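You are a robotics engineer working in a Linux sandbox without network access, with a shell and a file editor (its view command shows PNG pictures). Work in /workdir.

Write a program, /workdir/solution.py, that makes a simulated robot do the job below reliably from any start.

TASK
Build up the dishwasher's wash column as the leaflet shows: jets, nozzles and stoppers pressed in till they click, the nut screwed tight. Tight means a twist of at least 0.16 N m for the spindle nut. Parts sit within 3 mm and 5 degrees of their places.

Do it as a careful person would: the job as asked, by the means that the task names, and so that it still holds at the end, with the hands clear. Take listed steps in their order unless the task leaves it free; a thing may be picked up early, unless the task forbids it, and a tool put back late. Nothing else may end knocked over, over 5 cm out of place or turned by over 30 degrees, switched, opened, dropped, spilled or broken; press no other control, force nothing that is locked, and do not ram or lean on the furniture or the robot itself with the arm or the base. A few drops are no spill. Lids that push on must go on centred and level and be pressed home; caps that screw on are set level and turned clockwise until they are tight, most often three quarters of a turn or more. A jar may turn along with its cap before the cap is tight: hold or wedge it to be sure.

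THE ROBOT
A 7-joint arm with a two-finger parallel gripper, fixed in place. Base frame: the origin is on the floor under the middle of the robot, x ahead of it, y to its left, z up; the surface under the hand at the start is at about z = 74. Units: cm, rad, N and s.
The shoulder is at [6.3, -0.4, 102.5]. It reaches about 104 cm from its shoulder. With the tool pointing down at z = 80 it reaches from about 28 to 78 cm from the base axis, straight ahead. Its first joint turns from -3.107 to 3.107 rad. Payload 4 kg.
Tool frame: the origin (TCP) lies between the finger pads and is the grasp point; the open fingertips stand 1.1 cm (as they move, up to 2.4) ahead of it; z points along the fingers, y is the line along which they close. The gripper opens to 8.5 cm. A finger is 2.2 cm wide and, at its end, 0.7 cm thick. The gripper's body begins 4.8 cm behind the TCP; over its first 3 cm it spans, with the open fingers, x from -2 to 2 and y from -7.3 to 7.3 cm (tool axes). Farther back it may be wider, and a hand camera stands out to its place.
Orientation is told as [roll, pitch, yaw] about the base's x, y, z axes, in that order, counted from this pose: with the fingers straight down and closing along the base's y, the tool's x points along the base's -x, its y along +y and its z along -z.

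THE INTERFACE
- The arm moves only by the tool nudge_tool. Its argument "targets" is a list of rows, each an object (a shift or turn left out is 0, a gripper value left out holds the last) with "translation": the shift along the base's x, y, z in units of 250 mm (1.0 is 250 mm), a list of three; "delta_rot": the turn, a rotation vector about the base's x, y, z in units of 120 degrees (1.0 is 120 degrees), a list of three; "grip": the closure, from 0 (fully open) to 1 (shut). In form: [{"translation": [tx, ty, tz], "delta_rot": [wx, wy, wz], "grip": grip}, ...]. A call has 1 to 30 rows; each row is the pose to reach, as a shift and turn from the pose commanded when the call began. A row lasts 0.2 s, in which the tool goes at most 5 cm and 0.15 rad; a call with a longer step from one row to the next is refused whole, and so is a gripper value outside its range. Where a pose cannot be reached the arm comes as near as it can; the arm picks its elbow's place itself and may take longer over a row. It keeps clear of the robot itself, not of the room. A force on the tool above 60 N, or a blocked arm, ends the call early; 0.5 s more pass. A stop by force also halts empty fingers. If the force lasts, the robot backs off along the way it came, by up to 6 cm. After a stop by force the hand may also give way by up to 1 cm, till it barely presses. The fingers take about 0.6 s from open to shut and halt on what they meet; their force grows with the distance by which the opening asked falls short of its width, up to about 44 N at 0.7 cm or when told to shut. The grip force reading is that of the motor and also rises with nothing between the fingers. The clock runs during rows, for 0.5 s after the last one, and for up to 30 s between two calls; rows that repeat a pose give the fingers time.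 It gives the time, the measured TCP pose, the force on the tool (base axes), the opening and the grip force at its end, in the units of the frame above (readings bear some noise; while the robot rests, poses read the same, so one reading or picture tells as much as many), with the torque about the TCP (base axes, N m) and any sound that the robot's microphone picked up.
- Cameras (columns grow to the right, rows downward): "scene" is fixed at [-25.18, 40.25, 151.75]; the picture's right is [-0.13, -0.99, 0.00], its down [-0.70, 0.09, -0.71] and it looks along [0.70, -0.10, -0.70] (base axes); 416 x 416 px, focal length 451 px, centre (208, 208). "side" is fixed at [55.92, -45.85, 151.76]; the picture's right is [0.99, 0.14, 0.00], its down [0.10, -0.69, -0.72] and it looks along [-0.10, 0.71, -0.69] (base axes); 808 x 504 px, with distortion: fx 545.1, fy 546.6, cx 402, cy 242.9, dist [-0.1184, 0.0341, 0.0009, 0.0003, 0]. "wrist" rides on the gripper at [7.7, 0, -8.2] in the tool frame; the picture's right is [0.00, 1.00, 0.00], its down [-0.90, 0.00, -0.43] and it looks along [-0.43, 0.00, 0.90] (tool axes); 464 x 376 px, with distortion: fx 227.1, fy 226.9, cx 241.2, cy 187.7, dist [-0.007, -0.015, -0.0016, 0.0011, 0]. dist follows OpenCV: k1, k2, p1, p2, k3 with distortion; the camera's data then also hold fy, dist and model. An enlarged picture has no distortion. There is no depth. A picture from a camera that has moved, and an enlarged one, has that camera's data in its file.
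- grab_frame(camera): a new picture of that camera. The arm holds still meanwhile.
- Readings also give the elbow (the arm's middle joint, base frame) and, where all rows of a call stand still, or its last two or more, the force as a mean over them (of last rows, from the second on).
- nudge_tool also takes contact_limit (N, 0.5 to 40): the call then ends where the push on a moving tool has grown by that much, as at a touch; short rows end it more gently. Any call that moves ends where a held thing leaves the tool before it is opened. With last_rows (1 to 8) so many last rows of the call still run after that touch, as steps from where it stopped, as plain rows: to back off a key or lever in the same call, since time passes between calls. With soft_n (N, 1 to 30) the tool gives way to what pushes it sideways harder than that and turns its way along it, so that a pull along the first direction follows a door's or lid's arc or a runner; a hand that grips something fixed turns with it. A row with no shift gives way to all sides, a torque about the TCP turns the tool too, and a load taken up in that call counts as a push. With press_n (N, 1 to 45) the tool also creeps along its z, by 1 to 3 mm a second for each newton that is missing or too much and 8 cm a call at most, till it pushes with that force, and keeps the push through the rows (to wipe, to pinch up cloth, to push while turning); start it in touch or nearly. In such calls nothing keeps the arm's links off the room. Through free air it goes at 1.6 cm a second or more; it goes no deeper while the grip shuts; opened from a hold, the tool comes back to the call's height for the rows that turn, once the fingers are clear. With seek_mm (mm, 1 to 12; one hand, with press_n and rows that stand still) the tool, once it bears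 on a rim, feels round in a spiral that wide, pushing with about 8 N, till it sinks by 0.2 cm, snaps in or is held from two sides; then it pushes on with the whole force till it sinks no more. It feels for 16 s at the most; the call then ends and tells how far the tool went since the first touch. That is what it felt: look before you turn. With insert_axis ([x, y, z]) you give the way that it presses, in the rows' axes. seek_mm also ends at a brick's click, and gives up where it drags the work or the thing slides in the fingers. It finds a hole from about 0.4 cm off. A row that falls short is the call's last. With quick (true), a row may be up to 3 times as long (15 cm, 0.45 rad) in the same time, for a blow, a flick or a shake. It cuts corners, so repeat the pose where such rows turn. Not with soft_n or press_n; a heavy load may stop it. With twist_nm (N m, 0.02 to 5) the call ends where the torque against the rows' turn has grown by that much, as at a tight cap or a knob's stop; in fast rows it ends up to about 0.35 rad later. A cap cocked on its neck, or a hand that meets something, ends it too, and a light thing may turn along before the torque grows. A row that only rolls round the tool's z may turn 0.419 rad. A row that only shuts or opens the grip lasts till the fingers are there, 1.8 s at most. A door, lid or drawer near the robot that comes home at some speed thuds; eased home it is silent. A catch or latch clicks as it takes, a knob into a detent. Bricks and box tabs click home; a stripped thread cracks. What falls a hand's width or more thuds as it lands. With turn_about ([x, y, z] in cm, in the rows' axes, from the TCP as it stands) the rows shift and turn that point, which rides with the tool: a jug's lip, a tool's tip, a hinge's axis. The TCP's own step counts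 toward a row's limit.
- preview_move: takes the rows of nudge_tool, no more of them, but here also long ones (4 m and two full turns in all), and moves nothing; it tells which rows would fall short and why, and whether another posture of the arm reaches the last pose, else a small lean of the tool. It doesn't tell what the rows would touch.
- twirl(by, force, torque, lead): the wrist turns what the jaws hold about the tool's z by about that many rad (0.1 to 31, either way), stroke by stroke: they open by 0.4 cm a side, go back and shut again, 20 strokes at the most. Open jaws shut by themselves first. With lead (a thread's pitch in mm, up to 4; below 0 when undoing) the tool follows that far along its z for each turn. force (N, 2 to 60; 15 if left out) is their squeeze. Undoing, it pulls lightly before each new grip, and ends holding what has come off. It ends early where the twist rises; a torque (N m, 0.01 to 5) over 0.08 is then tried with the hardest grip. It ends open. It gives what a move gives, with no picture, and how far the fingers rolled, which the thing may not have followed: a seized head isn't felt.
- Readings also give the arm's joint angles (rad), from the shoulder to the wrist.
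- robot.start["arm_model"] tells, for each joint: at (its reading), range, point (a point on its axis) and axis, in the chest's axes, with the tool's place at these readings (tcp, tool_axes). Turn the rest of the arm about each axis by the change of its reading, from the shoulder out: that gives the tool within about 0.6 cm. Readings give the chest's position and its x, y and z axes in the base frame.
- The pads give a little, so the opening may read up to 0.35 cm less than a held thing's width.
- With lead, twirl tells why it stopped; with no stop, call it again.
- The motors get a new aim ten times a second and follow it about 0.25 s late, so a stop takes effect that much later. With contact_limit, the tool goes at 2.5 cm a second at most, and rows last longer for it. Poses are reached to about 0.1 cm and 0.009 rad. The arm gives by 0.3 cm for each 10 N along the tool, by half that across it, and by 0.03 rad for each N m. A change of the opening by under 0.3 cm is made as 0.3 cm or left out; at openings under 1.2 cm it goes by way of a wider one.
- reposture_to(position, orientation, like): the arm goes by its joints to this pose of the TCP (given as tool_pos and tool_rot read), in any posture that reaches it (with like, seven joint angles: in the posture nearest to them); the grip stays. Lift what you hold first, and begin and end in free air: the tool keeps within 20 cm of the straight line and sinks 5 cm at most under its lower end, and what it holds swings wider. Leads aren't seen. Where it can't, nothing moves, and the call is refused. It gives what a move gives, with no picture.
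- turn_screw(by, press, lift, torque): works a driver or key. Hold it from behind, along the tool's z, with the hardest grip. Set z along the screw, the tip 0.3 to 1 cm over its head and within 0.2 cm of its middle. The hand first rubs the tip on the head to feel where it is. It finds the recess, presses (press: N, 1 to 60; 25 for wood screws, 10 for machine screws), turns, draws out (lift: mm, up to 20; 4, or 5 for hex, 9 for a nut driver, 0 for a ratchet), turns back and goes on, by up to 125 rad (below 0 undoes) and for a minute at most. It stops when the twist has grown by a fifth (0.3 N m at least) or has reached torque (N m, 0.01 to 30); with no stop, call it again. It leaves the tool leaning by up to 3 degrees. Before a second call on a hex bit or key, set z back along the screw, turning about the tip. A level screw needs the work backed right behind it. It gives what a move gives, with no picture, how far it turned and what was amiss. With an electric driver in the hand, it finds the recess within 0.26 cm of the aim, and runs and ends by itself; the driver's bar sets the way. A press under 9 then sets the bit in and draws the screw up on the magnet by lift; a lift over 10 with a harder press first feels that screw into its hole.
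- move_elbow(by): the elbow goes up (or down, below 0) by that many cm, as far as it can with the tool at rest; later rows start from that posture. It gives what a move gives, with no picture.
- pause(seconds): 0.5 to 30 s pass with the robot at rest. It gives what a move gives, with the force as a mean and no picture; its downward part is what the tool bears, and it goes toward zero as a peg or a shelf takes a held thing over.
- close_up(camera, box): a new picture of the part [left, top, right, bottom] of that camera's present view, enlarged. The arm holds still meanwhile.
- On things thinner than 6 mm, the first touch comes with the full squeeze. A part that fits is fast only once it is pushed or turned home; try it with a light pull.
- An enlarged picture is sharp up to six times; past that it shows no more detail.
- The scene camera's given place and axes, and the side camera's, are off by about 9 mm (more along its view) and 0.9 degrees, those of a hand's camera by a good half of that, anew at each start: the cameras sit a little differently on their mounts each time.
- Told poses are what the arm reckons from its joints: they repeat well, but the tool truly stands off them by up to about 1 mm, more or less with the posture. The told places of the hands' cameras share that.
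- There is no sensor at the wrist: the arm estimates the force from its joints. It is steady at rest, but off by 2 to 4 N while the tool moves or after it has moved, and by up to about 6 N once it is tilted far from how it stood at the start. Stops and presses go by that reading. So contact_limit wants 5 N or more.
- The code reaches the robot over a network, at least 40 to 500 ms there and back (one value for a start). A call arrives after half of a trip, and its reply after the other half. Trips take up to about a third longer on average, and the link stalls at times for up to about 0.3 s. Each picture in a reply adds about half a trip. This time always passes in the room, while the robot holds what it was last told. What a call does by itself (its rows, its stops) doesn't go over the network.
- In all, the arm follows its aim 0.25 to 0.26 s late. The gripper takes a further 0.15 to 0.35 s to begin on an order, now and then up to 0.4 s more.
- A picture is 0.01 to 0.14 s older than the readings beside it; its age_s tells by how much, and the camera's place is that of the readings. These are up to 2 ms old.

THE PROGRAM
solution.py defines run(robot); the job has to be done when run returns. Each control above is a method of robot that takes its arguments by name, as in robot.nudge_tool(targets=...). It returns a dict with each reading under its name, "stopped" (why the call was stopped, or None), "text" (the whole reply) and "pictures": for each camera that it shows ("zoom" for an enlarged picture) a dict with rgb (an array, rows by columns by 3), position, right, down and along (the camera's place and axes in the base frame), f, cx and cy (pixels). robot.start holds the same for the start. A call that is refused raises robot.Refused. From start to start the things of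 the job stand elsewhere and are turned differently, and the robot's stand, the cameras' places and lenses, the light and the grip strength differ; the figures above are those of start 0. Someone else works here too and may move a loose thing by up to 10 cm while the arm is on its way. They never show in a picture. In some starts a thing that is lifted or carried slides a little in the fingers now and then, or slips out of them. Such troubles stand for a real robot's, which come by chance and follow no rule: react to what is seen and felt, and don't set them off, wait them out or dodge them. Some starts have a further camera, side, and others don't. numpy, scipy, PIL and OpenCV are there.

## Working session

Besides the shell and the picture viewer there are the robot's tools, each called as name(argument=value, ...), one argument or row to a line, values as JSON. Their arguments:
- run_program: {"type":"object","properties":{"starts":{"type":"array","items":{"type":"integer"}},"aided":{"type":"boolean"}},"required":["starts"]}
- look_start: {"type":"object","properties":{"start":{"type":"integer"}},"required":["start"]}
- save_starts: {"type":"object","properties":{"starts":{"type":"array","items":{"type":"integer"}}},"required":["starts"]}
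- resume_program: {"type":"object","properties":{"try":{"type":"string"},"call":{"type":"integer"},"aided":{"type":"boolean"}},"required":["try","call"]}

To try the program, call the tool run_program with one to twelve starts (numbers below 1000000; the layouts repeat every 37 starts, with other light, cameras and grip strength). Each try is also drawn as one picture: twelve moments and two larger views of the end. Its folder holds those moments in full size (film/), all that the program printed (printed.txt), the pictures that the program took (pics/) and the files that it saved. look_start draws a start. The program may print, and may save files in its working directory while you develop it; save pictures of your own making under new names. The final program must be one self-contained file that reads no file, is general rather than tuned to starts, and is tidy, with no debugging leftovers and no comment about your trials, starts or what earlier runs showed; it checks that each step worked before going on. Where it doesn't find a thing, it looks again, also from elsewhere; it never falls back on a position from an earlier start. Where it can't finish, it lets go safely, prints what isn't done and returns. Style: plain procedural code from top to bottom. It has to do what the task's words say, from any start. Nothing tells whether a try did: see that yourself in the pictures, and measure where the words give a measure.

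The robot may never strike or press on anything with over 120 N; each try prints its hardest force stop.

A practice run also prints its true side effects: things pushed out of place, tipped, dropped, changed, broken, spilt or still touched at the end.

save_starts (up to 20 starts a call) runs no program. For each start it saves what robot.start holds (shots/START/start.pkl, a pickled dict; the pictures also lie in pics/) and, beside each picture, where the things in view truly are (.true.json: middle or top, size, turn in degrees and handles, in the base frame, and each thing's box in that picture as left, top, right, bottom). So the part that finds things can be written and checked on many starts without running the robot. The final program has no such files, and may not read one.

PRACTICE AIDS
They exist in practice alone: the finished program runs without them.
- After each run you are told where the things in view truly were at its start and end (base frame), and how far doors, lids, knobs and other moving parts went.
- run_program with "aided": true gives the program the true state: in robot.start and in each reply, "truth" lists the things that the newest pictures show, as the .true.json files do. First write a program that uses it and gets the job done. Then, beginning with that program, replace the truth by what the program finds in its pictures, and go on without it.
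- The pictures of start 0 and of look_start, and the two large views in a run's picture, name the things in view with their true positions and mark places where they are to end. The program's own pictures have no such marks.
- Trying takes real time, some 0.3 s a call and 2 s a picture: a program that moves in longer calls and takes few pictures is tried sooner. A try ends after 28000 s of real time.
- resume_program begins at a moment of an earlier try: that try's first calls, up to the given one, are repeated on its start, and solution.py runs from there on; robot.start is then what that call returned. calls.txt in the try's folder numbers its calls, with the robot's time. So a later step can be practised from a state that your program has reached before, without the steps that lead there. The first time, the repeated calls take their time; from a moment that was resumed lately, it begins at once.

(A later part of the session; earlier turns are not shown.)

run_program(
  starts=[0,3,4,6,12,19],
  aided=true,
)

```text
start 0: the program ran to its end; ended at 110 s after 101 calls; force stops 0; side effects: none; picture: runs/004_start0/film.png
truly, at the start (base frame, cm): wash column middle [47.8, 27.4, 81.1], turned -149.0 degrees; filter cup middle [43.0, 50.9, 76.1], turned -135.0 degrees; filter cup middle [68.7, 26.2, 76.1], turned 156.0 degrees; drain bung middle [72.8, 19.1, 76.2], turned -45.0 degrees; slip ring middle [25.4, 33.2, 74.8], turned -45.0 degrees; slip ring middle [55.4, 9.6, 74.8], turned 82.0 degrees; spacer bush middle [31.7, 37.2, 75.2], turned 13.0 degrees; wash arm middle [24.4, 51.3, 76.5], turned 45.0 degrees; rinse arm middle [78.0, 14.7, 76.2], turned -142.0 degrees; wash jet middle [12.6, 46.7, 74.8], turned 125.0 degrees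; wash jet middle [19.1, 35.5, 75.2], turned 27.0 degrees; wash jet middle [27.6, 44.6, 75.7], turned -45.0 degrees; wash jet middle [18.4, 52.6, 74.8], turned -125.0 degrees; arm stopper middle [36.3, 49.1, 75.4], turned 53.0 degrees; arm stopper middle [38.2, 55.2, 75.6], turned -45.0 degrees; rinse nozzle middle [63.4, 0.0, 75.1], turned 143.0 degrees
truly, at the end (base frame, cm): wash column middle [47.8, 27.4, 81.1], turned -149.0 degrees; filter cup middle [43.0, 50.9, 76.1], turned -135.0 degrees; filter cup middle [68.7, 26.2, 76.1], turned 156.0 degrees; drain bung middle [72.8, 19.1, 76.2], turned -45.0 degrees; slip ring middle [25.4, 33.2, 74.8], turned -45.0 degrees; slip ring middle [55.4, 9.6, 74.8], turned 82.0 degrees; spacer bush middle [31.7, 37.2, 75.2], turned 13.0 degrees; wash arm middle [24.4, 51.3, 76.5], turned 45.0 degrees; rinse arm middle [78.0, 14.7, 76.2], turned -142.0 degrees; wash jet middle [12.6, 46.7, 74.8], turned 125.0 degrees; wash jet middle [19.1, 35.5, 75.2], turned 27.0 degrees; wash jet middle [27.6, 44.6, 75.7], turned -45.0 degrees; wash jet middle [18.4, 52.6, 74.8], turned -125.0 degrees; arm stopper middle [36.3, 49.1, 75.4], turned 53.0 degrees; arm stopper middle [38.2, 55.2, 75.6], turned -45.0 degrees; rinse nozzle middle [63.4, 0.0, 75.1], turned 143.0 degrees
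3, -1.581] None
[0.572, 0.759, 0.559, 0.66, -0.136, 1.791, -1.571] None
[0.328, 0.764, 0.597, 0.66, -0.161, 1.794, -1.56] None
[0.073, 0.775, 0.634, 0.649, -0.185, 1.805, -1.548] None
[0.922, 0.574, 0.536, 1.312, -0.288, 1.33, -2.213] None
[0.742, 0.45, 0.182, 1.463, -0.082, 1.237, -0.763] None
[0.421, 0.461, -0.178, 1.454, 0.087, 1.237, 0.773] None
[0.25, 0.609, -0.524, 1.274, 0.3, 1.337, 2.211] None
[-0.223, 0.846, -0.49, 1.126, -0.188, 1.487, 2.023] None
[0.611, 0.534, -0.284, 1.312, 0.391, 1.4, 1.203] None
[0.576, 0.518, 0.337, 1.33, -0.41, 1.408, -1.185] None
[1.398, 0.826, 0.515, 1.145, 0.182, 1.492, -2.005] None
8.5
4.33
1.72
0 0 [-0.01 -0.03 -0.03] [0.005 0.001 0.004] [-0.4, -1.6, 0.5]
0 1 [ 0.02 -0.05  0.06] [-0.003  0.001  0.002] [0.1, -0.3, 0.4]
0 2 [ 0.02  0.08 -0.05] [-0.003  0.001  0.004] [0.7, 0.8, 0.0]
0 3 [0.01 0.01 0.04] [ 0.006  0.    -0.007] [0.6, 0.9, 0.2]
1 0 [-0.01 -0.01 -0.02] [-0.003 -0.004 -0.002] [0.5, 0.3, -0.6]
1 1 [-0.03  0.01 -0.04] [ 0.003  0.002 -0.002] [0.4, -0.1, 0.3]
1 2 [0.05 0.01 0.06] [ 0.003  0.002 -0.002] [-0.1, 0.1, -0.6]
1 3 [-0.05 -0.05 -0.03] [-0.006  0.002  0.007] [1.1, 0.0, 0.2]
2 0 [-0.02 -0.03 -0.03] [ 0.004  0.001 -0.002] [-0.1, 0.6, 0.3]
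2 1 [-0.02  0.08  0.06] [ 0.003 -0.009 -0.002] [0.6, 0.4, 1.1]
2 2 [-0.03 -0.01 -0.01] [-0.005  0.    -0.002] [0.3, -0.9, -0.1]
2 3 [-0.03 -0.01 -0.01] [-0.005  0.    -0.002] [0.3, -0.9, -0.2]
3 0 [-0.   -0.03 -0.02] [0.004 0.001 0.007] [0.0, -1.2, -0.1]
3 1 [-0.01 -0.02 -0.01] [ 0.004  0.001 -0.002] [0.3, -0.3, -0.8]
3 2 [0.02 0.01 0.01] [-0.007  0.003 -0.002] [0.4, -0.6, -0.1]
3 3 [0.02 0.01 0.02] [ 0.004 -0.    -0.001] [0.8, 0.4, 1.3]
still [0.02 0.01 0.02]
still [0.02 0.01 0.02]
still [0.02 0.01 0.02]
still [0.02 0.01 0.02]
still [0.02 0.01 0.02]
dx [0.02 0.   0.02]
dx [0.02 0.01 0.02]
dx [0.02 0.01 0.02]
dx [0.11 0.   0.03]
dx [0.1  0.   0.02]
dx [0.1  0.   0.03]
dz [ 0.08 -0.02 -0.29]
dz [ 0.13  0.01 -0.59]
dz [ 0.13  0.   -0.86]
dz [ 0.18  0.02 -1.2 ]
dz [ 0.17  0.04 -1.52]
dz [ 0.17  0.04 -1.83]
[0.829, 0.473, 0.349, 1.89, -0.222, 0.813, -1.353] [19.52, 13.9, 139.8]
t: 109.8
tool_pos: [40.53, 22.76, 87.21]
tool_rot: [-0.002, -0.003, 2.151]
force: [1.0, -1.2, 0.1]
ft_torque: [0.15, 0.09, -0.01]
width: 1.72
grip_force: 0.2
joint angles: [0.829, 0.473, 0.349, 1.89, -0.222, 0.813, -1.353]
elbow: [19.52, 13.9, 139.8]
out of reach, approached as far as the arm can: row 1
chest position: [0.01, 0.01, 102.48]
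chest axes: [[1.0, 0.0, 0.0], [0.0, 1.0, 0.0], [0.0, 0.0, 1.0]]

start 3: the program ran to its end; ended at 116 s after 101 calls; force stops 0; side effects: none; picture: runs/004_start3/film.png
truly, at the start (base frame, cm): wash column middle [52.5, 29.3, 81.1], turned -42.0 degrees; filter cup middle [44.7, 47.3, 76.1], turned 165.0 degrees; filter cup middle [76.9, 26.5, 76.1], turned 152.0 degrees; drain bung middle [77.2, 16.6, 76.2], turned 139.0 degrees; slip ring middle [33.2, 30.2, 74.8], turned 3.0 degrees; slip ring middle [64.5, 8.2, 74.8], turned 93.0 degrees; spacer bush middle [34.5, 36.5, 75.2], turned -118.0 degrees; wash arm middle [31.4, 51.3, 76.5], turned 45.0 degrees; rinse arm middle [76.7, 6.0, 76.2], turned 45.0 degrees; wash jet middle [29.2, 34.4, 75.2], turned 143.0 degrees; wash jet middle [24.7, 30.6, 74.8], turned 167.0 degrees; wash jet middle [26.0, 62.9, 74.8], turned 155.0 degrees; wash jet middle [39.0, 43.8, 75.2], turned -51.0 degrees; arm stopper middle [23.8, 55.9, 75.0], turned -124.0 degrees; arm stopper middle [45.2, 55.2, 75.6], turned -45.0 degrees; rinse nozzle middle [74.8, -7.3, 74.7], turned 48.0 degrees
truly, at the end (base frame, cm): wash column middle [52.5, 29.3, 81.1], turned -42.0 degrees; filter cup middle [44.7, 47.3, 76.1], turned 165.0 degrees; filter cup middle [76.9, 26.5, 76.1], turned 152.0 degrees; drain bung middle [77.2, 16.6, 76.2], turned 139.0 degrees; slip ring middle [33.2, 30.2, 74.8], turned 3.0 degrees; slip ring middle [64.5, 8.2, 74.8], turned 93.0 degrees; spacer bush middle [34.5, 36.5, 75.2], turned -118.0 degrees; wash arm middle [31.4, 51.3, 76.5], turned 45.0 degrees; rinse arm middle [76.7, 6.0, 76.2], turned 45.0 degrees; wash jet middle [29.2, 34.4, 75.2], turned 143.0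 degrees; wash jet middle [24.7, 30.6, 74.8], turned 167.0 degrees; wash jet middle [26.0, 62.9, 74.8], turned 155.0 degrees; wash jet middle [39.0, 43.8, 75.2], turned -51.0 degrees; arm stopper middle [23.8, 55.9, 75.0], turned -124.0 degrees; arm stopper middle [45.2, 55.2, 75.6], turned -45.0 degrees; rinse nozzle middle [74.8, -7.3, 74.7], turned 48.0 degrees
.651, -0.166, 1.801, -1.559] None
[0.258, 0.773, 0.641, 0.653, -0.195, 1.803, -1.548] None
[0.012, 0.775, 0.674, 0.658, -0.215, 1.801, -1.531] None
[0.857, 0.702, 0.553, 1.087, -0.353, 1.436, -2.211] None
[0.719, 0.567, 0.202, 1.269, -0.108, 1.318, -0.757] None
[0.417, 0.576, -0.18, 1.258, 0.101, 1.318, 0.775] None
[0.286, 0.726, -0.513, 1.065, 0.335, 1.424, 2.222] None
[-0.157, 0.969, -0.522, 0.874, -0.133, 1.595, 1.936] None
[0.607, 0.651, -0.267, 1.103, 0.4, 1.482, 1.253] None
[0.49, 0.641, 0.232, 1.105, -0.386, 1.489, -1.255] None
[1.29, 0.939, 0.511, 0.904, 0.161, 1.595, -1.948] None
8.53
4.25
1.64
0 0 [ 0.02 -0.03 -0.05] [ 0.002  0.01  -0.005] [1.1, 0.4, 0.8]
0 1 [-0.02  0.04  0.  ] [-0.    -0.009  0.001] [2.0, 0.1, 0.0]
0 2 [-0.01 -0.07 -0.02] [-0.003  0.001  0.001] [1.6, 1.0, 0.5]
0 3 [-0.02  0.06  0.01] [-0.003  0.001  0.001] [1.2, -0.1, 0.3]
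1 0 [ 0.03 -0.    0.04] [0.    0.    0.001] [1.2, -0.2, -1.1]
1 1 [ 0.02 -0.01  0.02] [-0.001  0.002  0.001] [1.0, 0.0, -1.1]
1 2 [ 0.03 -0.   -0.08] [-0.001  0.002  0.001] [0.9, -0.4, -0.5]
1 3 [-0.06 -0.02  0.05] [ 0.006 -0.001 -0.005] [1.9, -0.6, 0.0]
2 0 [ 0.03  0.01 -0.01] [ 0.004  0.    -0.003] [0.8, -0.4, 0.7]
2 1 [ 0.02  0.03 -0.01] [-0.003 -0.004  0.006] [0.4, -0.3, 1.2]
2 2 [ 0.02  0.04 -0.01] [-0.003 -0.004 -0.003] [0.5, -0.2, 0.8]
2 3 [-0.07 -0.05 -0.01] [ 0.002  0.006 -0.003] [0.5, -0.6, 0.6]
3 0 [ 0.04 -0.03  0.  ] [0.002 0.    0.006] [0.6, 0.5, 0.1]
3 1 [ 0.03 -0.03  0.02] [ 0.003 -0.001 -0.003] [0.9, 0.6, -0.5]
3 2 [-0.1   0.06  0.02] [ 0.003 -0.001 -0.003] [1.1, 0.2, -0.4]
3 3 [ 0.04 -0.01  0.02] [-0.007 -0.002 -0.003] [0.9, -0.7, 0.1]
still [ 0.04 -0.01  0.03]
still [ 0.04 -0.01  0.03]
still [ 0.04 -0.01  0.03]
still [ 0.04 -0.01  0.03]
still [ 0.04 -0.01  0.03]
dx [ 0.04 -0.01  0.03]
dx [ 0.04 -0.01  0.03]
dx [ 0.04 -0.01  0.03]
dx [0.12 0.02 0.03]
dx [0.12 0.02 0.04]
dx [0.12 0.03 0.04]
dz [ 0.16  0.05 -0.31]
dz [ 0.14  0.03 -0.6 ]
dz [ 0.15  0.04 -0.92]
dz [ 0.16  0.02 -1.23]
dz [ 0.15 -0.02 -1.51]
dz [ 0.13 -0.01 -1.84]
[0.763, 0.562, 0.293, 1.717, -0.19, 0.894, -1.396] [22.69, 15.2, 137.98]
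t: 115.4
tool_pos: [45.11, 24.8, 87.22]
tool_rot: [0.002, 0.007, 2.14]
force: [1.1, 0.9, 0.4]
ft_torque: [0.09, 0.19, -0.12]
width: 1.64
grip_force: 0.0
joint angles: [0.763, 0.562, 0.293, 1.717, -0.19, 0.894, -1.396]
elbow: [22.69, 15.2, 137.98]
out of reach, approached as far as the arm can: row 1
chest position: [-0.0, -0.01, 102.48]
chest axes: [[1.0, 0.0, 0.0], [0.0, 1.0, 0.0], [0.0, 0.0, 1.0]]

start 4: the program ran to its end; ended at 109 s after 101 calls; force stops 0; side effects: none; picture: runs/004_start4/film.png
truly, at the start (base frame, cm): wash column middle [42.2, 37.5, 81.1], turned -62.0 degrees; filter cup middle [33.7, 56.2, 76.1], turned -2.0 degrees; filter cup middle [64.1, 36.1, 76.1], turned 50.0 degrees; drain bung middle [69.3, 29.7, 76.2], turned -45.0 degrees; slip ring middle [20.1, 41.4, 74.8], turned 154.0 degrees; slip ring middle [54.1, 18.6, 74.8], turned -111.0 degrees; spacer bush middle [29.7, 51.6, 75.2], turned -45.0 degrees; wash arm middle [30.9, 71.9, 76.4], turned 43.0 degrees; rinse arm middle [66.1, 16.6, 76.2], turned 45.0 degrees; wash jet middle [10.0, 64.2, 74.8], turned -47.0 degrees; wash jet middle [13.6, 49.7, 75.2], turned 83.0 degrees; wash jet middle [17.3, 69.4, 74.8], turned 73.0 degrees; wash jet middle [21.3, 71.4, 74.8], turned -179.0 degrees; arm stopper middle [12.6, 67.8, 75.0], turned 97.0 degrees; arm stopper middle [34.6, 65.8, 75.6], turned -45.0 degrees; rinse nozzle middle [52.7, 8.7, 75.1], turned 120.0 degrees
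truly, at the end (base frame, cm): wash column middle [42.2, 37.5, 81.1], turned -62.0 degrees; filter cup middle [33.7, 56.2, 76.1], turned -2.0 degrees; filter cup middle [64.1, 36.1, 76.1], turned 50.0 degrees; drain bung middle [69.3, 29.7, 76.2], turned -45.0 degrees; slip ring middle [20.1, 41.4, 74.8], turned 154.0 degrees; slip ring middle [54.1, 18.6, 74.8], turned -111.0 degrees; spacer bush middle [29.7, 51.6, 75.2], turned -45.0 degrees; wash arm middle [30.9, 71.9, 76.4], turned 43.0 degrees; rinse arm middle [66.1, 16.6, 76.2], turned 45.0 degrees; wash jet middle [10.0, 64.2, 74.8], turned -47.0 degrees; wash jet middle [13.6, 49.7, 75.2], turned 83.0 degrees; wash jet middle [17.3, 69.4, 74.8], turned 73.0 degrees; wash jet middle [21.3, 71.4, 74.8], turned -179.0 degrees; arm stopper middle [12.6, 67.8, 75.0], turned 97.0 degrees; arm stopper middle [34.6, 65.8, 75.6], turned -45.0 degrees; rinse nozzle middle [52.7, 8.7, 75.1], turned 120.0 degrees
583, 0.656, -0.152, 1.796, -1.564] None
[0.78, 0.773, 0.618, 0.648, -0.175, 1.803, -1.553] None
[0.529, 0.773, 0.649, 0.656, -0.197, 1.799, -1.546] None
[1.152, 0.641, 0.606, 1.22, -0.353, 1.386, -2.176] None
[0.993, 0.501, 0.241, 1.382, -0.117, 1.274, -0.733] None
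[0.695, 0.504, -0.106, 1.375, 0.058, 1.265, 0.792] None
[0.524, 0.649, -0.464, 1.187, 0.281, 1.37, 2.244] None
[0.061, 0.89, -0.447, 1.018, -0.201, 1.541, 2.007] None
[0.869, 0.572, -0.227, 1.236, 0.372, 1.419, 1.239] None
[0.801, 0.569, 0.349, 1.25, -0.429, 1.44, -1.19] None
[1.611, 0.881, 0.586, 1.051, 0.12, 1.525, -1.95] None
8.51
4.25
1.65
0 0 [ 0.02 -0.03  0.04] [ 0.002  0.005 -0.005] [0.8, 0.0, 0.2]
0 1 [ 0.01  0.07 -0.05] [ 0.006 -0.003  0.004] [0.4, 0.3, -0.3]
0 2 [0.02 0.02 0.04] [-0.004 -0.     0.004] [0.4, 0.3, 0.2]
0 3 [0.01 0.02 0.05] [-0.005  0.001 -0.005] [0.7, 0.1, 0.3]
1 0 [-0.02 -0.04 -0.06] [ 0.005 -0.001  0.002] [0.8, -0.3, 0.2]
1 1 [-0.04 -0.07  0.05] [-0.003 -0.004 -0.007] [0.6, -0.9, 1.1]
1 2 [ 0.02  0.08 -0.08] [0.004 0.001 0.002] [0.3, 0.1, 1.0]
1 3 [ 0.05 -0.02  0.03] [ 0.005 -0.001  0.002] [0.3, -0.3, 0.3]
2 0 [ 0.01 -0.   -0.01] [-0.007  0.007  0.002] [0.0, -0.9, -0.1]
2 1 [-0.04 -0.   -0.  ] [-0.004 -0.001 -0.006] [0.1, -0.9, -0.3]
2 2 [-0.02 -0.02  0.01] [0.004 0.001 0.002] [-0.1, -0.6, -0.3]
2 3 [-0.03 -0.01  0.02] [0.004 0.001 0.002] [-0.1, -0.6, -0.6]
3 0 [ 0.07  0.03 -0.03] [-0.004 -0.001 -0.007] [0.4, -0.6, 0.1]
3 1 [-0.04 -0.   -0.03] [-0.004 -0.001  0.002] [0.7, -1.0, 0.3]
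3 2 [-0.04 -0.04  0.09] [0.004 0.001 0.002] [0.9, -1.0, 0.4]
3 3 [ 0.05  0.01 -0.03] [0.004 0.001 0.002] [0.7, -1.6, 0.3]
still [ 0.05  0.02 -0.03]
still [ 0.05  0.01 -0.03]
still [ 0.05  0.01 -0.03]
still [ 0.05  0.01 -0.03]
still [ 0.05  0.01 -0.03]
dx [ 0.05  0.01 -0.03]
dx [ 0.05  0.01 -0.03]
dx [ 0.05  0.01 -0.03]
dx [ 0.17  0.08 -0.01]
dx [ 0.15  0.07 -0.02]
dx [ 0.15  0.08 -0.02]
dz [ 0.13  0.05 -0.37]
dz [ 0.13  0.06 -0.66]
dz [ 0.15  0.07 -0.94]
dz [ 0.12  0.04 -1.25]
dz [ 0.13  0.06 -1.53]
dz [ 0.16  0.06 -1.85]
[1.052, 0.517, 0.387, 1.822, -0.257, 0.85, -1.306] [16.9, 17.9, 138.99]
t: 108.6
tool_pos: [36.63, 30.82, 87.2]
tool_rot: [-0.002, -0.003, 2.377]
force: [0.6, -0.7, -0.7]
ft_torque: [0.19, 0.23, 0.29]
width: 1.65
grip_force: 0.1
joint angles: [1.054, 0.515, 0.387, 1.822, -0.257, 0.85, -1.306]
elbow: [16.9, 17.9, 138.99]
out of reach, approached as far as the arm can: row 1
chest position: [-0.01, 0.0, 102.46]
chest axes: [[1.0, 0.0, 0.0], [0.0, 1.0, 0.0], [0.0, 0.0, 1.0]]

start 6: the program ran to its end; ended at 137 s after 101 calls; force stops 0; side effects: none; picture: runs/004_start6/film.png
truly, at the start (base frame, cm): wash column middle [50.8, 36.9, 81.1], turned -48.0 degrees; filter cup middle [45.2, 60.1, 76.1], turned -45.0 degrees; filter cup middle [71.5, 36.7, 76.1], turned 50.0 degrees; drain bung middle [74.7, 24.4, 76.2], turned -89.0 degrees; slip ring middle [34.4, 53.0, 74.8], turned 156.0 degrees; slip ring middle [70.3, 0.3, 74.4], turned 70.0 degrees; spacer bush middle [38.6, 45.4, 74.8], turned 156.0 degrees; wash arm middle [27.9, 61.9, 76.5], turned 45.0 degrees; rinse arm middle [73.2, 16.6, 76.2], turned 45.0 degrees; wash jet middle [29.9, 48.9, 75.2], turned 84.0 degrees; wash jet middle [26.3, 54.5, 75.2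], turned 177.0 degrees; wash jet middle [30.0, 58.3, 75.2], turned 0.0 degrees; wash jet middle [39.5, 59.6, 75.2], turned 82.0 degrees; arm stopper middle [25.7, 74.2, 75.0], turned 4.0 degrees; arm stopper middle [23.8, 69.6, 75.0], turned 50.0 degrees; rinse nozzle middle [58.8, 19.1, 75.1], turned 109.0 degrees
truly, at the end (base frame, cm): wash column middle [50.8, 36.9, 81.1], turned -48.0 degrees; filter cup middle [45.2, 60.1, 76.1], turned -45.0 degrees; filter cup middle [71.5, 36.7, 76.1], turned 50.0 degrees; drain bung middle [74.7, 24.4, 76.2], turned -89.0 degrees; slip ring middle [34.4, 53.0, 74.8], turned 156.0 degrees; slip ring middle [70.3, 0.3, 74.4], turned 70.0 degrees; spacer bush middle [38.6, 45.4, 74.8], turned 156.0 degrees; wash arm middle [27.9, 61.9, 76.5], turned 45.0 degrees; rinse arm middle [73.2, 16.6, 76.2], turned 45.0 degrees; wash jet middle [29.9, 48.9, 75.2], turned 84.0 degrees; wash jet middle [26.3, 54.5, 75.2], turned 177.0 degrees; wash jet middle [30.0, 58.3, 75.2], turned 0.0 degrees; wash jet middle [39.5, 59.6, 75.2], turned 82.0 degrees; arm stopper middle [25.7, 74.2, 75.0], turned 4.0 degrees; arm stopper middle [23.8, 69.6, 75.0], turned 50.0 degrees; rinse nozzle middle [58.8, 19.1, 75.1], turned 109.0 degrees
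5, 1.798, -1.576] None
[0.351, 0.766, 0.572, 0.651, -0.141, 1.799, -1.573] None
[0.098, 0.768, 0.607, 0.66, -0.169, 1.796, -1.553] None
[0.929, 0.791, 0.518, 0.906, -0.358, 1.525, -2.241] None
[0.799, 0.644, 0.154, 1.131, -0.099, 1.375, -0.764] None
[0.543, 0.653, -0.216, 1.127, 0.14, 1.375, 0.747] None
[0.442, 0.822, -0.557, 0.888, 0.396, 1.52, 2.225] None
[0.012, 1.063, -0.604, 0.686, -0.049, 1.681, 1.868] None
[0.724, 0.738, -0.318, 0.949, 0.452, 1.553, 1.265] None
[0.541, 0.719, 0.065, 0.949, -0.291, 1.529, -1.354] None
[1.311, 1.004, 0.358, 0.723, 0.264, 1.684, -1.962] None
8.53
4.29
1.68
0 0 [-0.04  0.01  0.04] [ 0.003  0.003 -0.001] [-0.2, 1.1, -1.6]
0 1 [-0.06  0.01 -0.04] [-0.006  0.001 -0.001] [0.2, 0.5, -0.7]
0 2 [0.07 0.   0.09] [ 0.003 -0.    -0.001] [0.4, 0.5, -1.2]
0 3 [-0.06  0.   -0.02] [ 0.003 -0.    -0.001] [0.6, 0.0, -0.8]
1 0 [-0.03 -0.05 -0.05] [-0.003  0.     0.001] [0.2, 0.0, -1.1]
1 1 [0.08 0.02 0.03] [-0.003  0.     0.001] [-0.1, -0.4, -1.1]
1 2 [-0.03  0.02  0.03] [-0.003  0.     0.001] [0.2, -0.5, -1.2]
1 3 [-0.03  0.04 -0.06] [0.006 0.    0.001] [-0.1, 0.1, -0.5]
2 0 [ 0.03 -0.06  0.03] [-0.003  0.    -0.008] [-0.7, 0.0, -0.7]
2 1 [ 0.05 -0.06 -0.02] [-0.002 -0.001  0.003] [-0.7, -0.2, -0.3]
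2 2 [-0.09  0.07 -0.05] [-0.003 -0.003  0.001] [-0.2, -0.2, -0.2]
2 3 [0.03 0.05 0.07] [ 0.006 -0.001  0.003] [0.0, 0.0, -0.8]
3 0 [ 0.   -0.08 -0.03] [-0.002 -0.001 -0.006] [-0.2, 0.7, -1.1]
3 1 [0.   0.05 0.01] [0.    0.003 0.001] [-0.2, 0.7, -0.7]
3 2 [0.   0.04 0.  ] [0.    0.003 0.001] [-0.1, 0.5, -0.9]
3 3 [-0.05 -0.06  0.02] [ 0.    -0.005  0.001] [-0.8, 0.2, -0.6]
still [-0.05 -0.06  0.01]
still [-0.05 -0.06  0.01]
still [-0.05 -0.06  0.01]
still [-0.05 -0.06  0.01]
still [-0.05 -0.06  0.01]
dx [-0.05 -0.06  0.01]
dx [-0.05 -0.06  0.01]
dx [ 0.09 -0.09  0.  ]
dx [ 0.08 -0.08  0.  ]
dx [ 0.08 -0.09  0.  ]
dx [ 0.08 -0.08  0.  ]
dz [ 0.1  -0.07 -0.38]
dz [ 0.09 -0.06 -0.57]
dz [ 0.11 -0.06 -0.92]
dz [ 0.16 -0.04 -1.2 ]
dz [ 0.14 -0.02 -1.51]
dz [ 0.15 -0.04 -1.76]
[0.771, 0.607, 0.14, 1.607, -0.094, 0.929, -1.48] [23.71, 16.39, 136.99]
t: 137.0
tool_pos: [44.29, 31.12, 87.21]
tool_rot: [-0.004, 0.003, 2.262]
force: [-0.3, 0.5, -0.3]
ft_torque: [0.08, -0.04, -0.03]
width: 1.68
grip_force: 0.1
joint angles: [0.771, 0.609, 0.14, 1.607, -0.094, 0.927, -1.48]
elbow: [23.72, 16.4, 136.91]
out of reach, approached as far as the arm can: row 1
chest position: [0.0, 0.01, 102.48]
chest axes: [[1.0, 0.0, 0.0], [0.0, 1.0, 0.0], [0.0, 0.0, 1.0]]

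start 12: the program ran to its end; ended at 106 s after 101 calls; force stops 0; side effects: none; picture: runs/004_start12/film.png
truly, at the start (base frame, cm): wash column middle [58.7, 30.5, 81.1], turned -43.0 degrees; filter cup middle [49.3, 47.3, 76.1], turned -82.0 degrees; filter cup middle [94.9, 26.3, 75.7], turned -5.0 degrees; drain bung middle [83.4, 22.7, 76.2], turned -45.0 degrees; slip ring middle [36.7, 35.9, 74.8], turned 36.0 degrees; slip ring middle [62.3, 7.2, 74.8], turned -125.0 degrees; spacer bush middle [43.8, 44.6, 75.2], turned -45.0 degrees; wash arm middle [35.0, 54.8, 76.5], turned 45.0 degrees; rinse arm middle [80.3, 9.6, 76.2], turned 45.0 degrees; wash jet middle [37.1, 41.8, 75.2], turned -98.0 degrees; wash jet middle [31.6, 37.8, 75.2], turned 146.0 degrees; wash jet middle [26.1, 59.2, 74.8], turned 61.0 degrees; wash jet middle [29.6, 64.4, 74.8], turned 159.0 degrees; arm stopper middle [44.4, 57.3, 75.5], turned -68.0 degrees; arm stopper middle [42.1, 48.8, 75.4], turned 123.0 degrees; rinse nozzle middle [74.5, 9.0, 75.1], turned 140.0 degrees
truly, at the end (base frame, cm): wash column middle [58.7, 30.5, 81.1], turned -43.0 degrees; filter cup middle [49.3, 47.3, 76.1], turned -82.0 degrees; filter cup middle [94.9, 26.3, 75.7], turned -5.0 degrees; drain bung middle [83.4, 22.7, 76.2], turned -45.0 degrees; slip ring middle [36.7, 35.9, 74.8], turned 36.0 degrees; slip ring middle [62.3, 7.2, 74.8], turned -125.0 degrees; spacer bush middle [43.8, 44.6, 75.2], turned -45.0 degrees; wash arm middle [35.0, 54.8, 76.5], turned 45.0 degrees; rinse arm middle [80.3, 9.6, 76.2], turned 45.0 degrees; wash jet middle [37.1, 41.8, 75.2], turned -98.0 degrees; wash jet middle [31.6, 37.8, 75.2], turned 146.0 degrees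; wash jet middle [26.1, 59.2, 74.8], turned 61.0 degrees; wash jet middle [29.6, 64.4, 74.8], turned 159.0 degrees; arm stopper middle [44.4, 57.3, 75.5], turned -68.0 degrees; arm stopper middle [42.1, 48.8, 75.4], turned 123.0 degrees; rinse nozzle middle [74.5, 9.0, 75.1], turned 140.0 degrees
1.796, -1.548] None
[0.532, 0.78, 0.672, 0.649, -0.218, 1.812, -1.536] None
[0.304, 0.778, 0.745, 0.672, -0.258, 1.796, -1.513] None
[0.77, 0.888, 0.667, 0.745, -0.504, 1.616, -2.217] None
[0.721, 0.728, 0.367, 0.997, -0.241, 1.456, -0.682] None
[0.483, 0.719, -0.005, 0.988, 0.002, 1.435, 0.834] None
[0.393, 0.873, -0.305, 0.716, 0.234, 1.576, 2.334] None
[-0.047, 1.131, -0.422, 0.473, -0.187, 1.789, 1.888] None
[0.642, 0.798, -0.12, 0.808, 0.332, 1.583, 1.368] None
[0.595, 1.052, 0.133, 0.271, -0.014, 2.033, 0.442] None
[1.155, 1.122, 0.675, 0.511, -0.017, 1.775, -1.819] None
8.53
4.24
1.64
0 0 [ 0.08 -0.02  0.  ] [ 0.004  0.    -0.   ] [0.0, -1.3, 2.3]
0 1 [-0.05 -0.02 -0.02] [-0.006 -0.001 -0.   ] [0.2, -1.1, 2.0]
0 2 [-0.06  0.09 -0.03] [ 0.003 -0.001 -0.   ] [0.1, -1.7, 2.1]
0 3 [ 0.04 -0.01 -0.01] [ 0.004  0.    -0.   ] [-0.3, -1.3, 1.8]
1 0 [ 0.01 -0.05  0.09] [-0.004 -0.     0.007] [0.6, -1.3, 0.9]
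1 1 [ 0.03  0.07 -0.07] [-0.005  0.001 -0.002] [0.1, -1.6, 2.1]
1 2 [-0.05 -0.02  0.07] [ 0.004  0.003 -0.001] [-0.2, -1.7, 1.9]
1 3 [ 0.04 -0.01 -0.06] [ 0.003  0.002 -0.001] [-0.4, -1.3, 2.3]
2 0 [ 0.01 -0.02 -0.04] [-0.004  0.001 -0.002] [-1.8, -0.7, 2.3]
2 1 [-0.02 -0.02  0.1 ] [ 0.003 -0.009  0.006] [-0.9, 0.4, 2.6]
2 2 [-0.03  0.03 -0.05] [ 0.001  0.003 -0.003] [-0.8, 0.0, 2.6]
2 3 [-0.03  0.02 -0.04] [ 0.002  0.001 -0.003] [-0.8, 0.0, 2.7]
3 0 [ 0.02 -0.01 -0.01] [-0.004  0.     0.005] [0.0, -0.8, 1.8]
3 1 [0.03 0.02 0.11] [-0.003 -0.002 -0.003] [0.0, -0.7, 1.2]
3 2 [-0.02 -0.06 -0.03] [ 0.006 -0.     0.005] [0.0, -0.4, 2.2]
3 3 [0.01 0.03 0.  ] [-0.003 -0.001 -0.004] [0.5, -0.8, 2.9]
still [-0.    0.03 -0.01]
still [-0.    0.03  0.  ]
still [-0.    0.03  0.  ]
still [-0.    0.03  0.  ]
still [-0.    0.03  0.  ]
dx [-0.    0.03  0.  ]
dx [-0.    0.03  0.  ]
dx [ 0.12  0.06 -0.01]
dx [ 0.11  0.06 -0.03]
dx [ 0.11  0.06 -0.02]
dx [ 0.11  0.06 -0.02]
dz [ 0.11  0.07 -0.33]
dz [ 0.12  0.06 -0.66]
dz [ 0.11  0.08 -0.97]
dz [ 0.13  0.05 -1.29]
dz [ 0.11  0.05 -1.6 ]
dz [ 0.15 -0.05 -1.81]
[0.789, 0.691, 0.438, 1.501, -0.319, 1.021, -1.319] [25.51, 18.7, 134.71]
t: 105.6
tool_pos: [51.08, 26.37, 87.22]
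tool_rot: [0.0, 0.003, 2.094]
force: [0.9, -1.2, 2.5]
ft_torque: [0.07, 0.11, 0.09]
width: 1.64
grip_force: 0.2
joint angles: [0.702, 0.674, 0.29, 1.497, -0.209, 1.0, -1.407]
elbow: [26.5, 16.59, 135.2]
out of reach, approached as far as the arm can: row 1
chest position: [0.01, -0.0, 102.48]
chest axes: [[1.0, 0.0, 0.0], [0.0, 1.0, 0.0], [0.0, 0.0, 1.0]]

start 19: the program ran to its end; ended at 124 s after 101 calls; force stops 0; side effects: none; picture: runs/004_start19/film.png
truly, at the start (base frame, cm): wash column middle [49.5, -23.0, 81.1], turned -90.0 degrees; filter cup middle [57.5, -5.1, 76.1], turned 161.0 degrees; filter cup middle [59.5, -41.5, 76.1], turned -90.0 degrees; drain bung middle [56.5, -47.2, 76.2], turned -58.0 degrees; slip ring middle [36.5, -4.5, 74.8], turned -90.0 degrees; slip ring middle [33.5, -41.2, 74.8], turned 39.0 degrees; spacer bush middle [39.2, -21.2, 74.8], turned 135.0 degrees; wash arm middle [48.5, 9.0, 76.5], turned 0.0 degrees; rinse arm middle [48.5, -55.0, 76.2], turned 0.0 degrees; wash jet middle [45.6, 16.7, 74.8], turned -120.0 degrees; wash jet middle [33.0, 2.4, 75.2], turned -140.0 degrees; wash jet middle [60.6, -0.7, 75.2], turned 138.0 degrees; wash jet middle [58.5, 17.4, 74.8], turned 175.0 degrees; arm stopper middle [52.4, -1.5, 75.4], turned -86.0 degrees; arm stopper middle [62.0, 4.4, 75.4], turned 49.0 degrees; rinse nozzle middle [30.0, -50.1, 74.7], turned -175.0 degrees
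truly, at the end (base frame, cm): wash column middle [49.5, -23.0, 81.1], turned -90.0 degrees; filter cup middle [57.5, -5.1, 76.1], turned 161.0 degrees; filter cup middle [59.5, -41.5, 76.1], turned -90.0 degrees; drain bung middle [56.5, -47.2, 76.2], turned -58.0 degrees; slip ring middle [36.5, -4.5, 74.8], turned -90.0 degrees; slip ring middle [33.5, -41.2, 74.8], turned 39.0 degrees; spacer bush middle [39.2, -21.2, 74.8], turned 135.0 degrees; wash arm middle [48.5, 9.0, 76.5], turned 0.0 degrees; rinse arm middle [48.5, -55.0, 76.2], turned 0.0 degrees; wash jet middle [45.6, 16.7, 74.8], turned -120.0 degrees; wash jet middle [33.0, 2.4, 75.2], turned -140.0 degrees; wash jet middle [60.6, -0.7, 75.2], turned 138.0 degrees; wash jet middle [58.5, 17.4, 74.8], turned 175.0 degrees; arm stopper middle [52.4, -1.5, 75.4], turned -86.0 degrees; arm stopper middle [62.0, 4.4, 75.4], turned 49.0 degrees; rinse nozzle middle [30.0, -50.1, 74.7], turned -175.0 degrees
, 1.799, -1.557] None
[-0.602, 0.775, 0.67, 0.656, -0.218, 1.801, -1.534] None
[-0.829, 0.78, 0.752, 0.675, -0.26, 1.794, -1.508] None
[-0.058, 0.586, 0.686, 1.342, -0.368, 1.34, -2.147] None
[-0.23, 0.436, 0.318, 1.494, -0.136, 1.232, -0.716] None
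[-0.543, 0.435, -0.017, 1.485, 0.012, 1.225, 0.833] None
[-0.749, 0.564, -0.38, 1.314, 0.208, 1.304, 2.286] None
[-1.223, 0.81, -0.328, 1.15, -0.291, 1.506, 2.105] None
[-0.368, 0.497, -0.138, 1.356, 0.319, 1.361, 1.248] None
[-0.401, 0.513, 0.482, 1.367, -0.469, 1.419, -1.122] None
[0.412, 0.838, 0.667, 1.182, 0.086, 1.471, -1.946] None
8.51
4.32
1.73
0 0 [ 0.03  0.08 -0.04] [0.001 0.005 0.002] [-0.1, -0.4, -0.6]
0 1 [-0.01 -0.03  0.02] [-0.006 -0.005 -0.   ] [-0.2, -0.1, -0.5]
0 2 [-0.02 -0.04 -0.06] [0.    0.002 0.001] [-0.6, -1.2, -1.2]
0 3 [0.04 0.08 0.05] [0.    0.002 0.002] [-0.9, 0.0, -0.4]
1 0 [-0.07 -0.05 -0.02] [ 0.005 -0.005  0.002] [1.4, -0.7, -1.1]
1 1 [ 0.02  0.   -0.02] [ 0.001  0.002 -0.008] [0.0, -0.8, -0.5]
1 2 [ 0.02  0.   -0.01] [0.001 0.002 0.001] [1.3, -0.5, -0.4]
1 3 [ 0.02  0.   -0.01] [0.001 0.002 0.001] [1.2, -0.5, -0.5]
2 0 [-0.01 -0.01  0.01] [-0.006 -0.003  0.001] [0.8, 0.2, 0.0]
2 1 [-0.03 -0.01  0.03] [0.001 0.002 0.001] [-0.3, -0.9, 0.0]
2 2 [0.05 0.08 0.03] [0.001 0.002 0.001] [-0.2, -1.2, 0.0]
2 3 [ 0.01 -0.11  0.01] [0.001 0.002 0.001] [-0.3, -0.6, -0.2]
3 0 [-0.03  0.02 -0.04] [-0.002 -0.009  0.001] [-0.2, 0.1, -0.1]
3 1 [ 0.04 -0.    0.02] [-0.001  0.002  0.001] [0.0, -1.3, -1.2]
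3 2 [ 0.04 -0.    0.02] [-0.001  0.002  0.001] [0.0, -1.3, -1.3]
3 3 [-0.05  0.08  0.02] [0.    0.001 0.001] [0.6, -0.7, -0.5]
still [-0.06  0.08  0.02]
still [-0.06  0.08  0.02]
still [-0.06  0.08  0.02]
still [-0.06  0.08  0.02]
still [-0.06  0.08  0.02]
dx [-0.06  0.08  0.02]
dx [-0.05  0.08  0.02]
dx [-0.06  0.08  0.02]
dx [ 0.03 -0.01  0.  ]
dx [ 0.03 -0.01  0.  ]
dx [ 0.03 -0.01  0.  ]
dz [ 0.01 -0.01 -0.29]
dz [ 0.02  0.01 -0.62]
dz [ 0.05 -0.01 -0.92]
dz [ 0.04 -0.01 -1.23]
dz [ 0.03  0.01 -1.53]
dz [ 0.04  0.02 -1.81]
[-0.054, 0.443, 0.485, 1.974, -0.283, 0.792, -1.354] [24.2, -1.59, 140.39]
t: 123.8
tool_pos: [41.56, -15.5, 87.23]
tool_rot: [0.001, 0.002, 1.087]
force: [0.5, -0.3, 0.5]
ft_torque: [0.07, -0.05, -0.11]
width: 1.73
grip_force: 0.0
joint angles: [-0.271, 0.419, 0.192, 1.965, -0.11, 0.768, -1.531]
elbow: [22.5, -5.1, 140.91]
out of reach, approached as far as the arm can: row 1
chest position: [0.02, 0.01, 102.48]
chest axes: [[1.0, 0.0, 0.0], [0.0, 1.0, 0.0], [0.0, 0.0, 1.0]]
```

```bash
cd /workdir; cat > dev/mont.py <<'E'
import sys,pickle,cv2,numpy as np,glob
def mont(ims,cols,out='/workdir/m.png',labels=None,scale=1):
    ims=[cv2.resize(i,None,fx=scale,fy=scale,interpolation=cv2.INTER_AREA if scale<1 else cv2.INTER_CUBIC) if scale!=1 else i for i in ims]
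    h=max(i.shape[0] for i in ims); w=max(i.shape[1] for i in ims)
    rows=(len(ims)+cols-1)//cols
    M=np.zeros((h*rows,w*cols,3),np.uint8)
    for k,i in enumerate(ims):
        if i.ndim==2: i=np.dstack([i]*3)
        i=np.ascontiguousarray(i).copy()
        if labels: cv2.putText(i,str(labels[k]),(3,14),0,0.5,(0,0,0),3); cv2.putText(i,str(labels[k]),(3,14),0,0.5,(255,255,0),1)
        M[k//cols*h:k//cols*h+i.shape[0],k%cols*w:k%cols*w+i.shape[1]]=i
    cv2.imwrite(out,M[:,:,::-1])
def load(name):
    L=pickle.load(open(glob.glob('/workdir/runs/'+name)[0]+'/log.pkl','rb'))
    for d in L:
        if 'jpg' in d: d['rgb']=cv2.imdecode(d['jpg'],1)
    return L
if __name__=='__main__':
    L=load(sys.argv[1])
    a=sys.argv[2]
    idx=eval(a) if a[0] in '[r' and a[:4] in ('rang',) or a[0]=='[' else [i for i,d in enumerate(L) if any(x in d['tag'] for x in a.split(','))]
    cols=int(sys.argv[3]) if len(sys.argv)>3 else 4
    sc=float(sys.argv[4]) if len(sys.argv)>4 else 1
    mont([L[i]['rgb'] for i in idx],cols,sys.argv[5] if len(sys.argv)>5 else '/workdir/m.png',[f"{i} {L[i]['tag']}" for i in idx],sc)
E
python3 dev/mont.py 004_start12 "range(0,24)" 6 0.7 m1.png;  python3 dev/mont.py 004_start19 "range(24,41)" 6 0.7
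```

```text
(no output)
```

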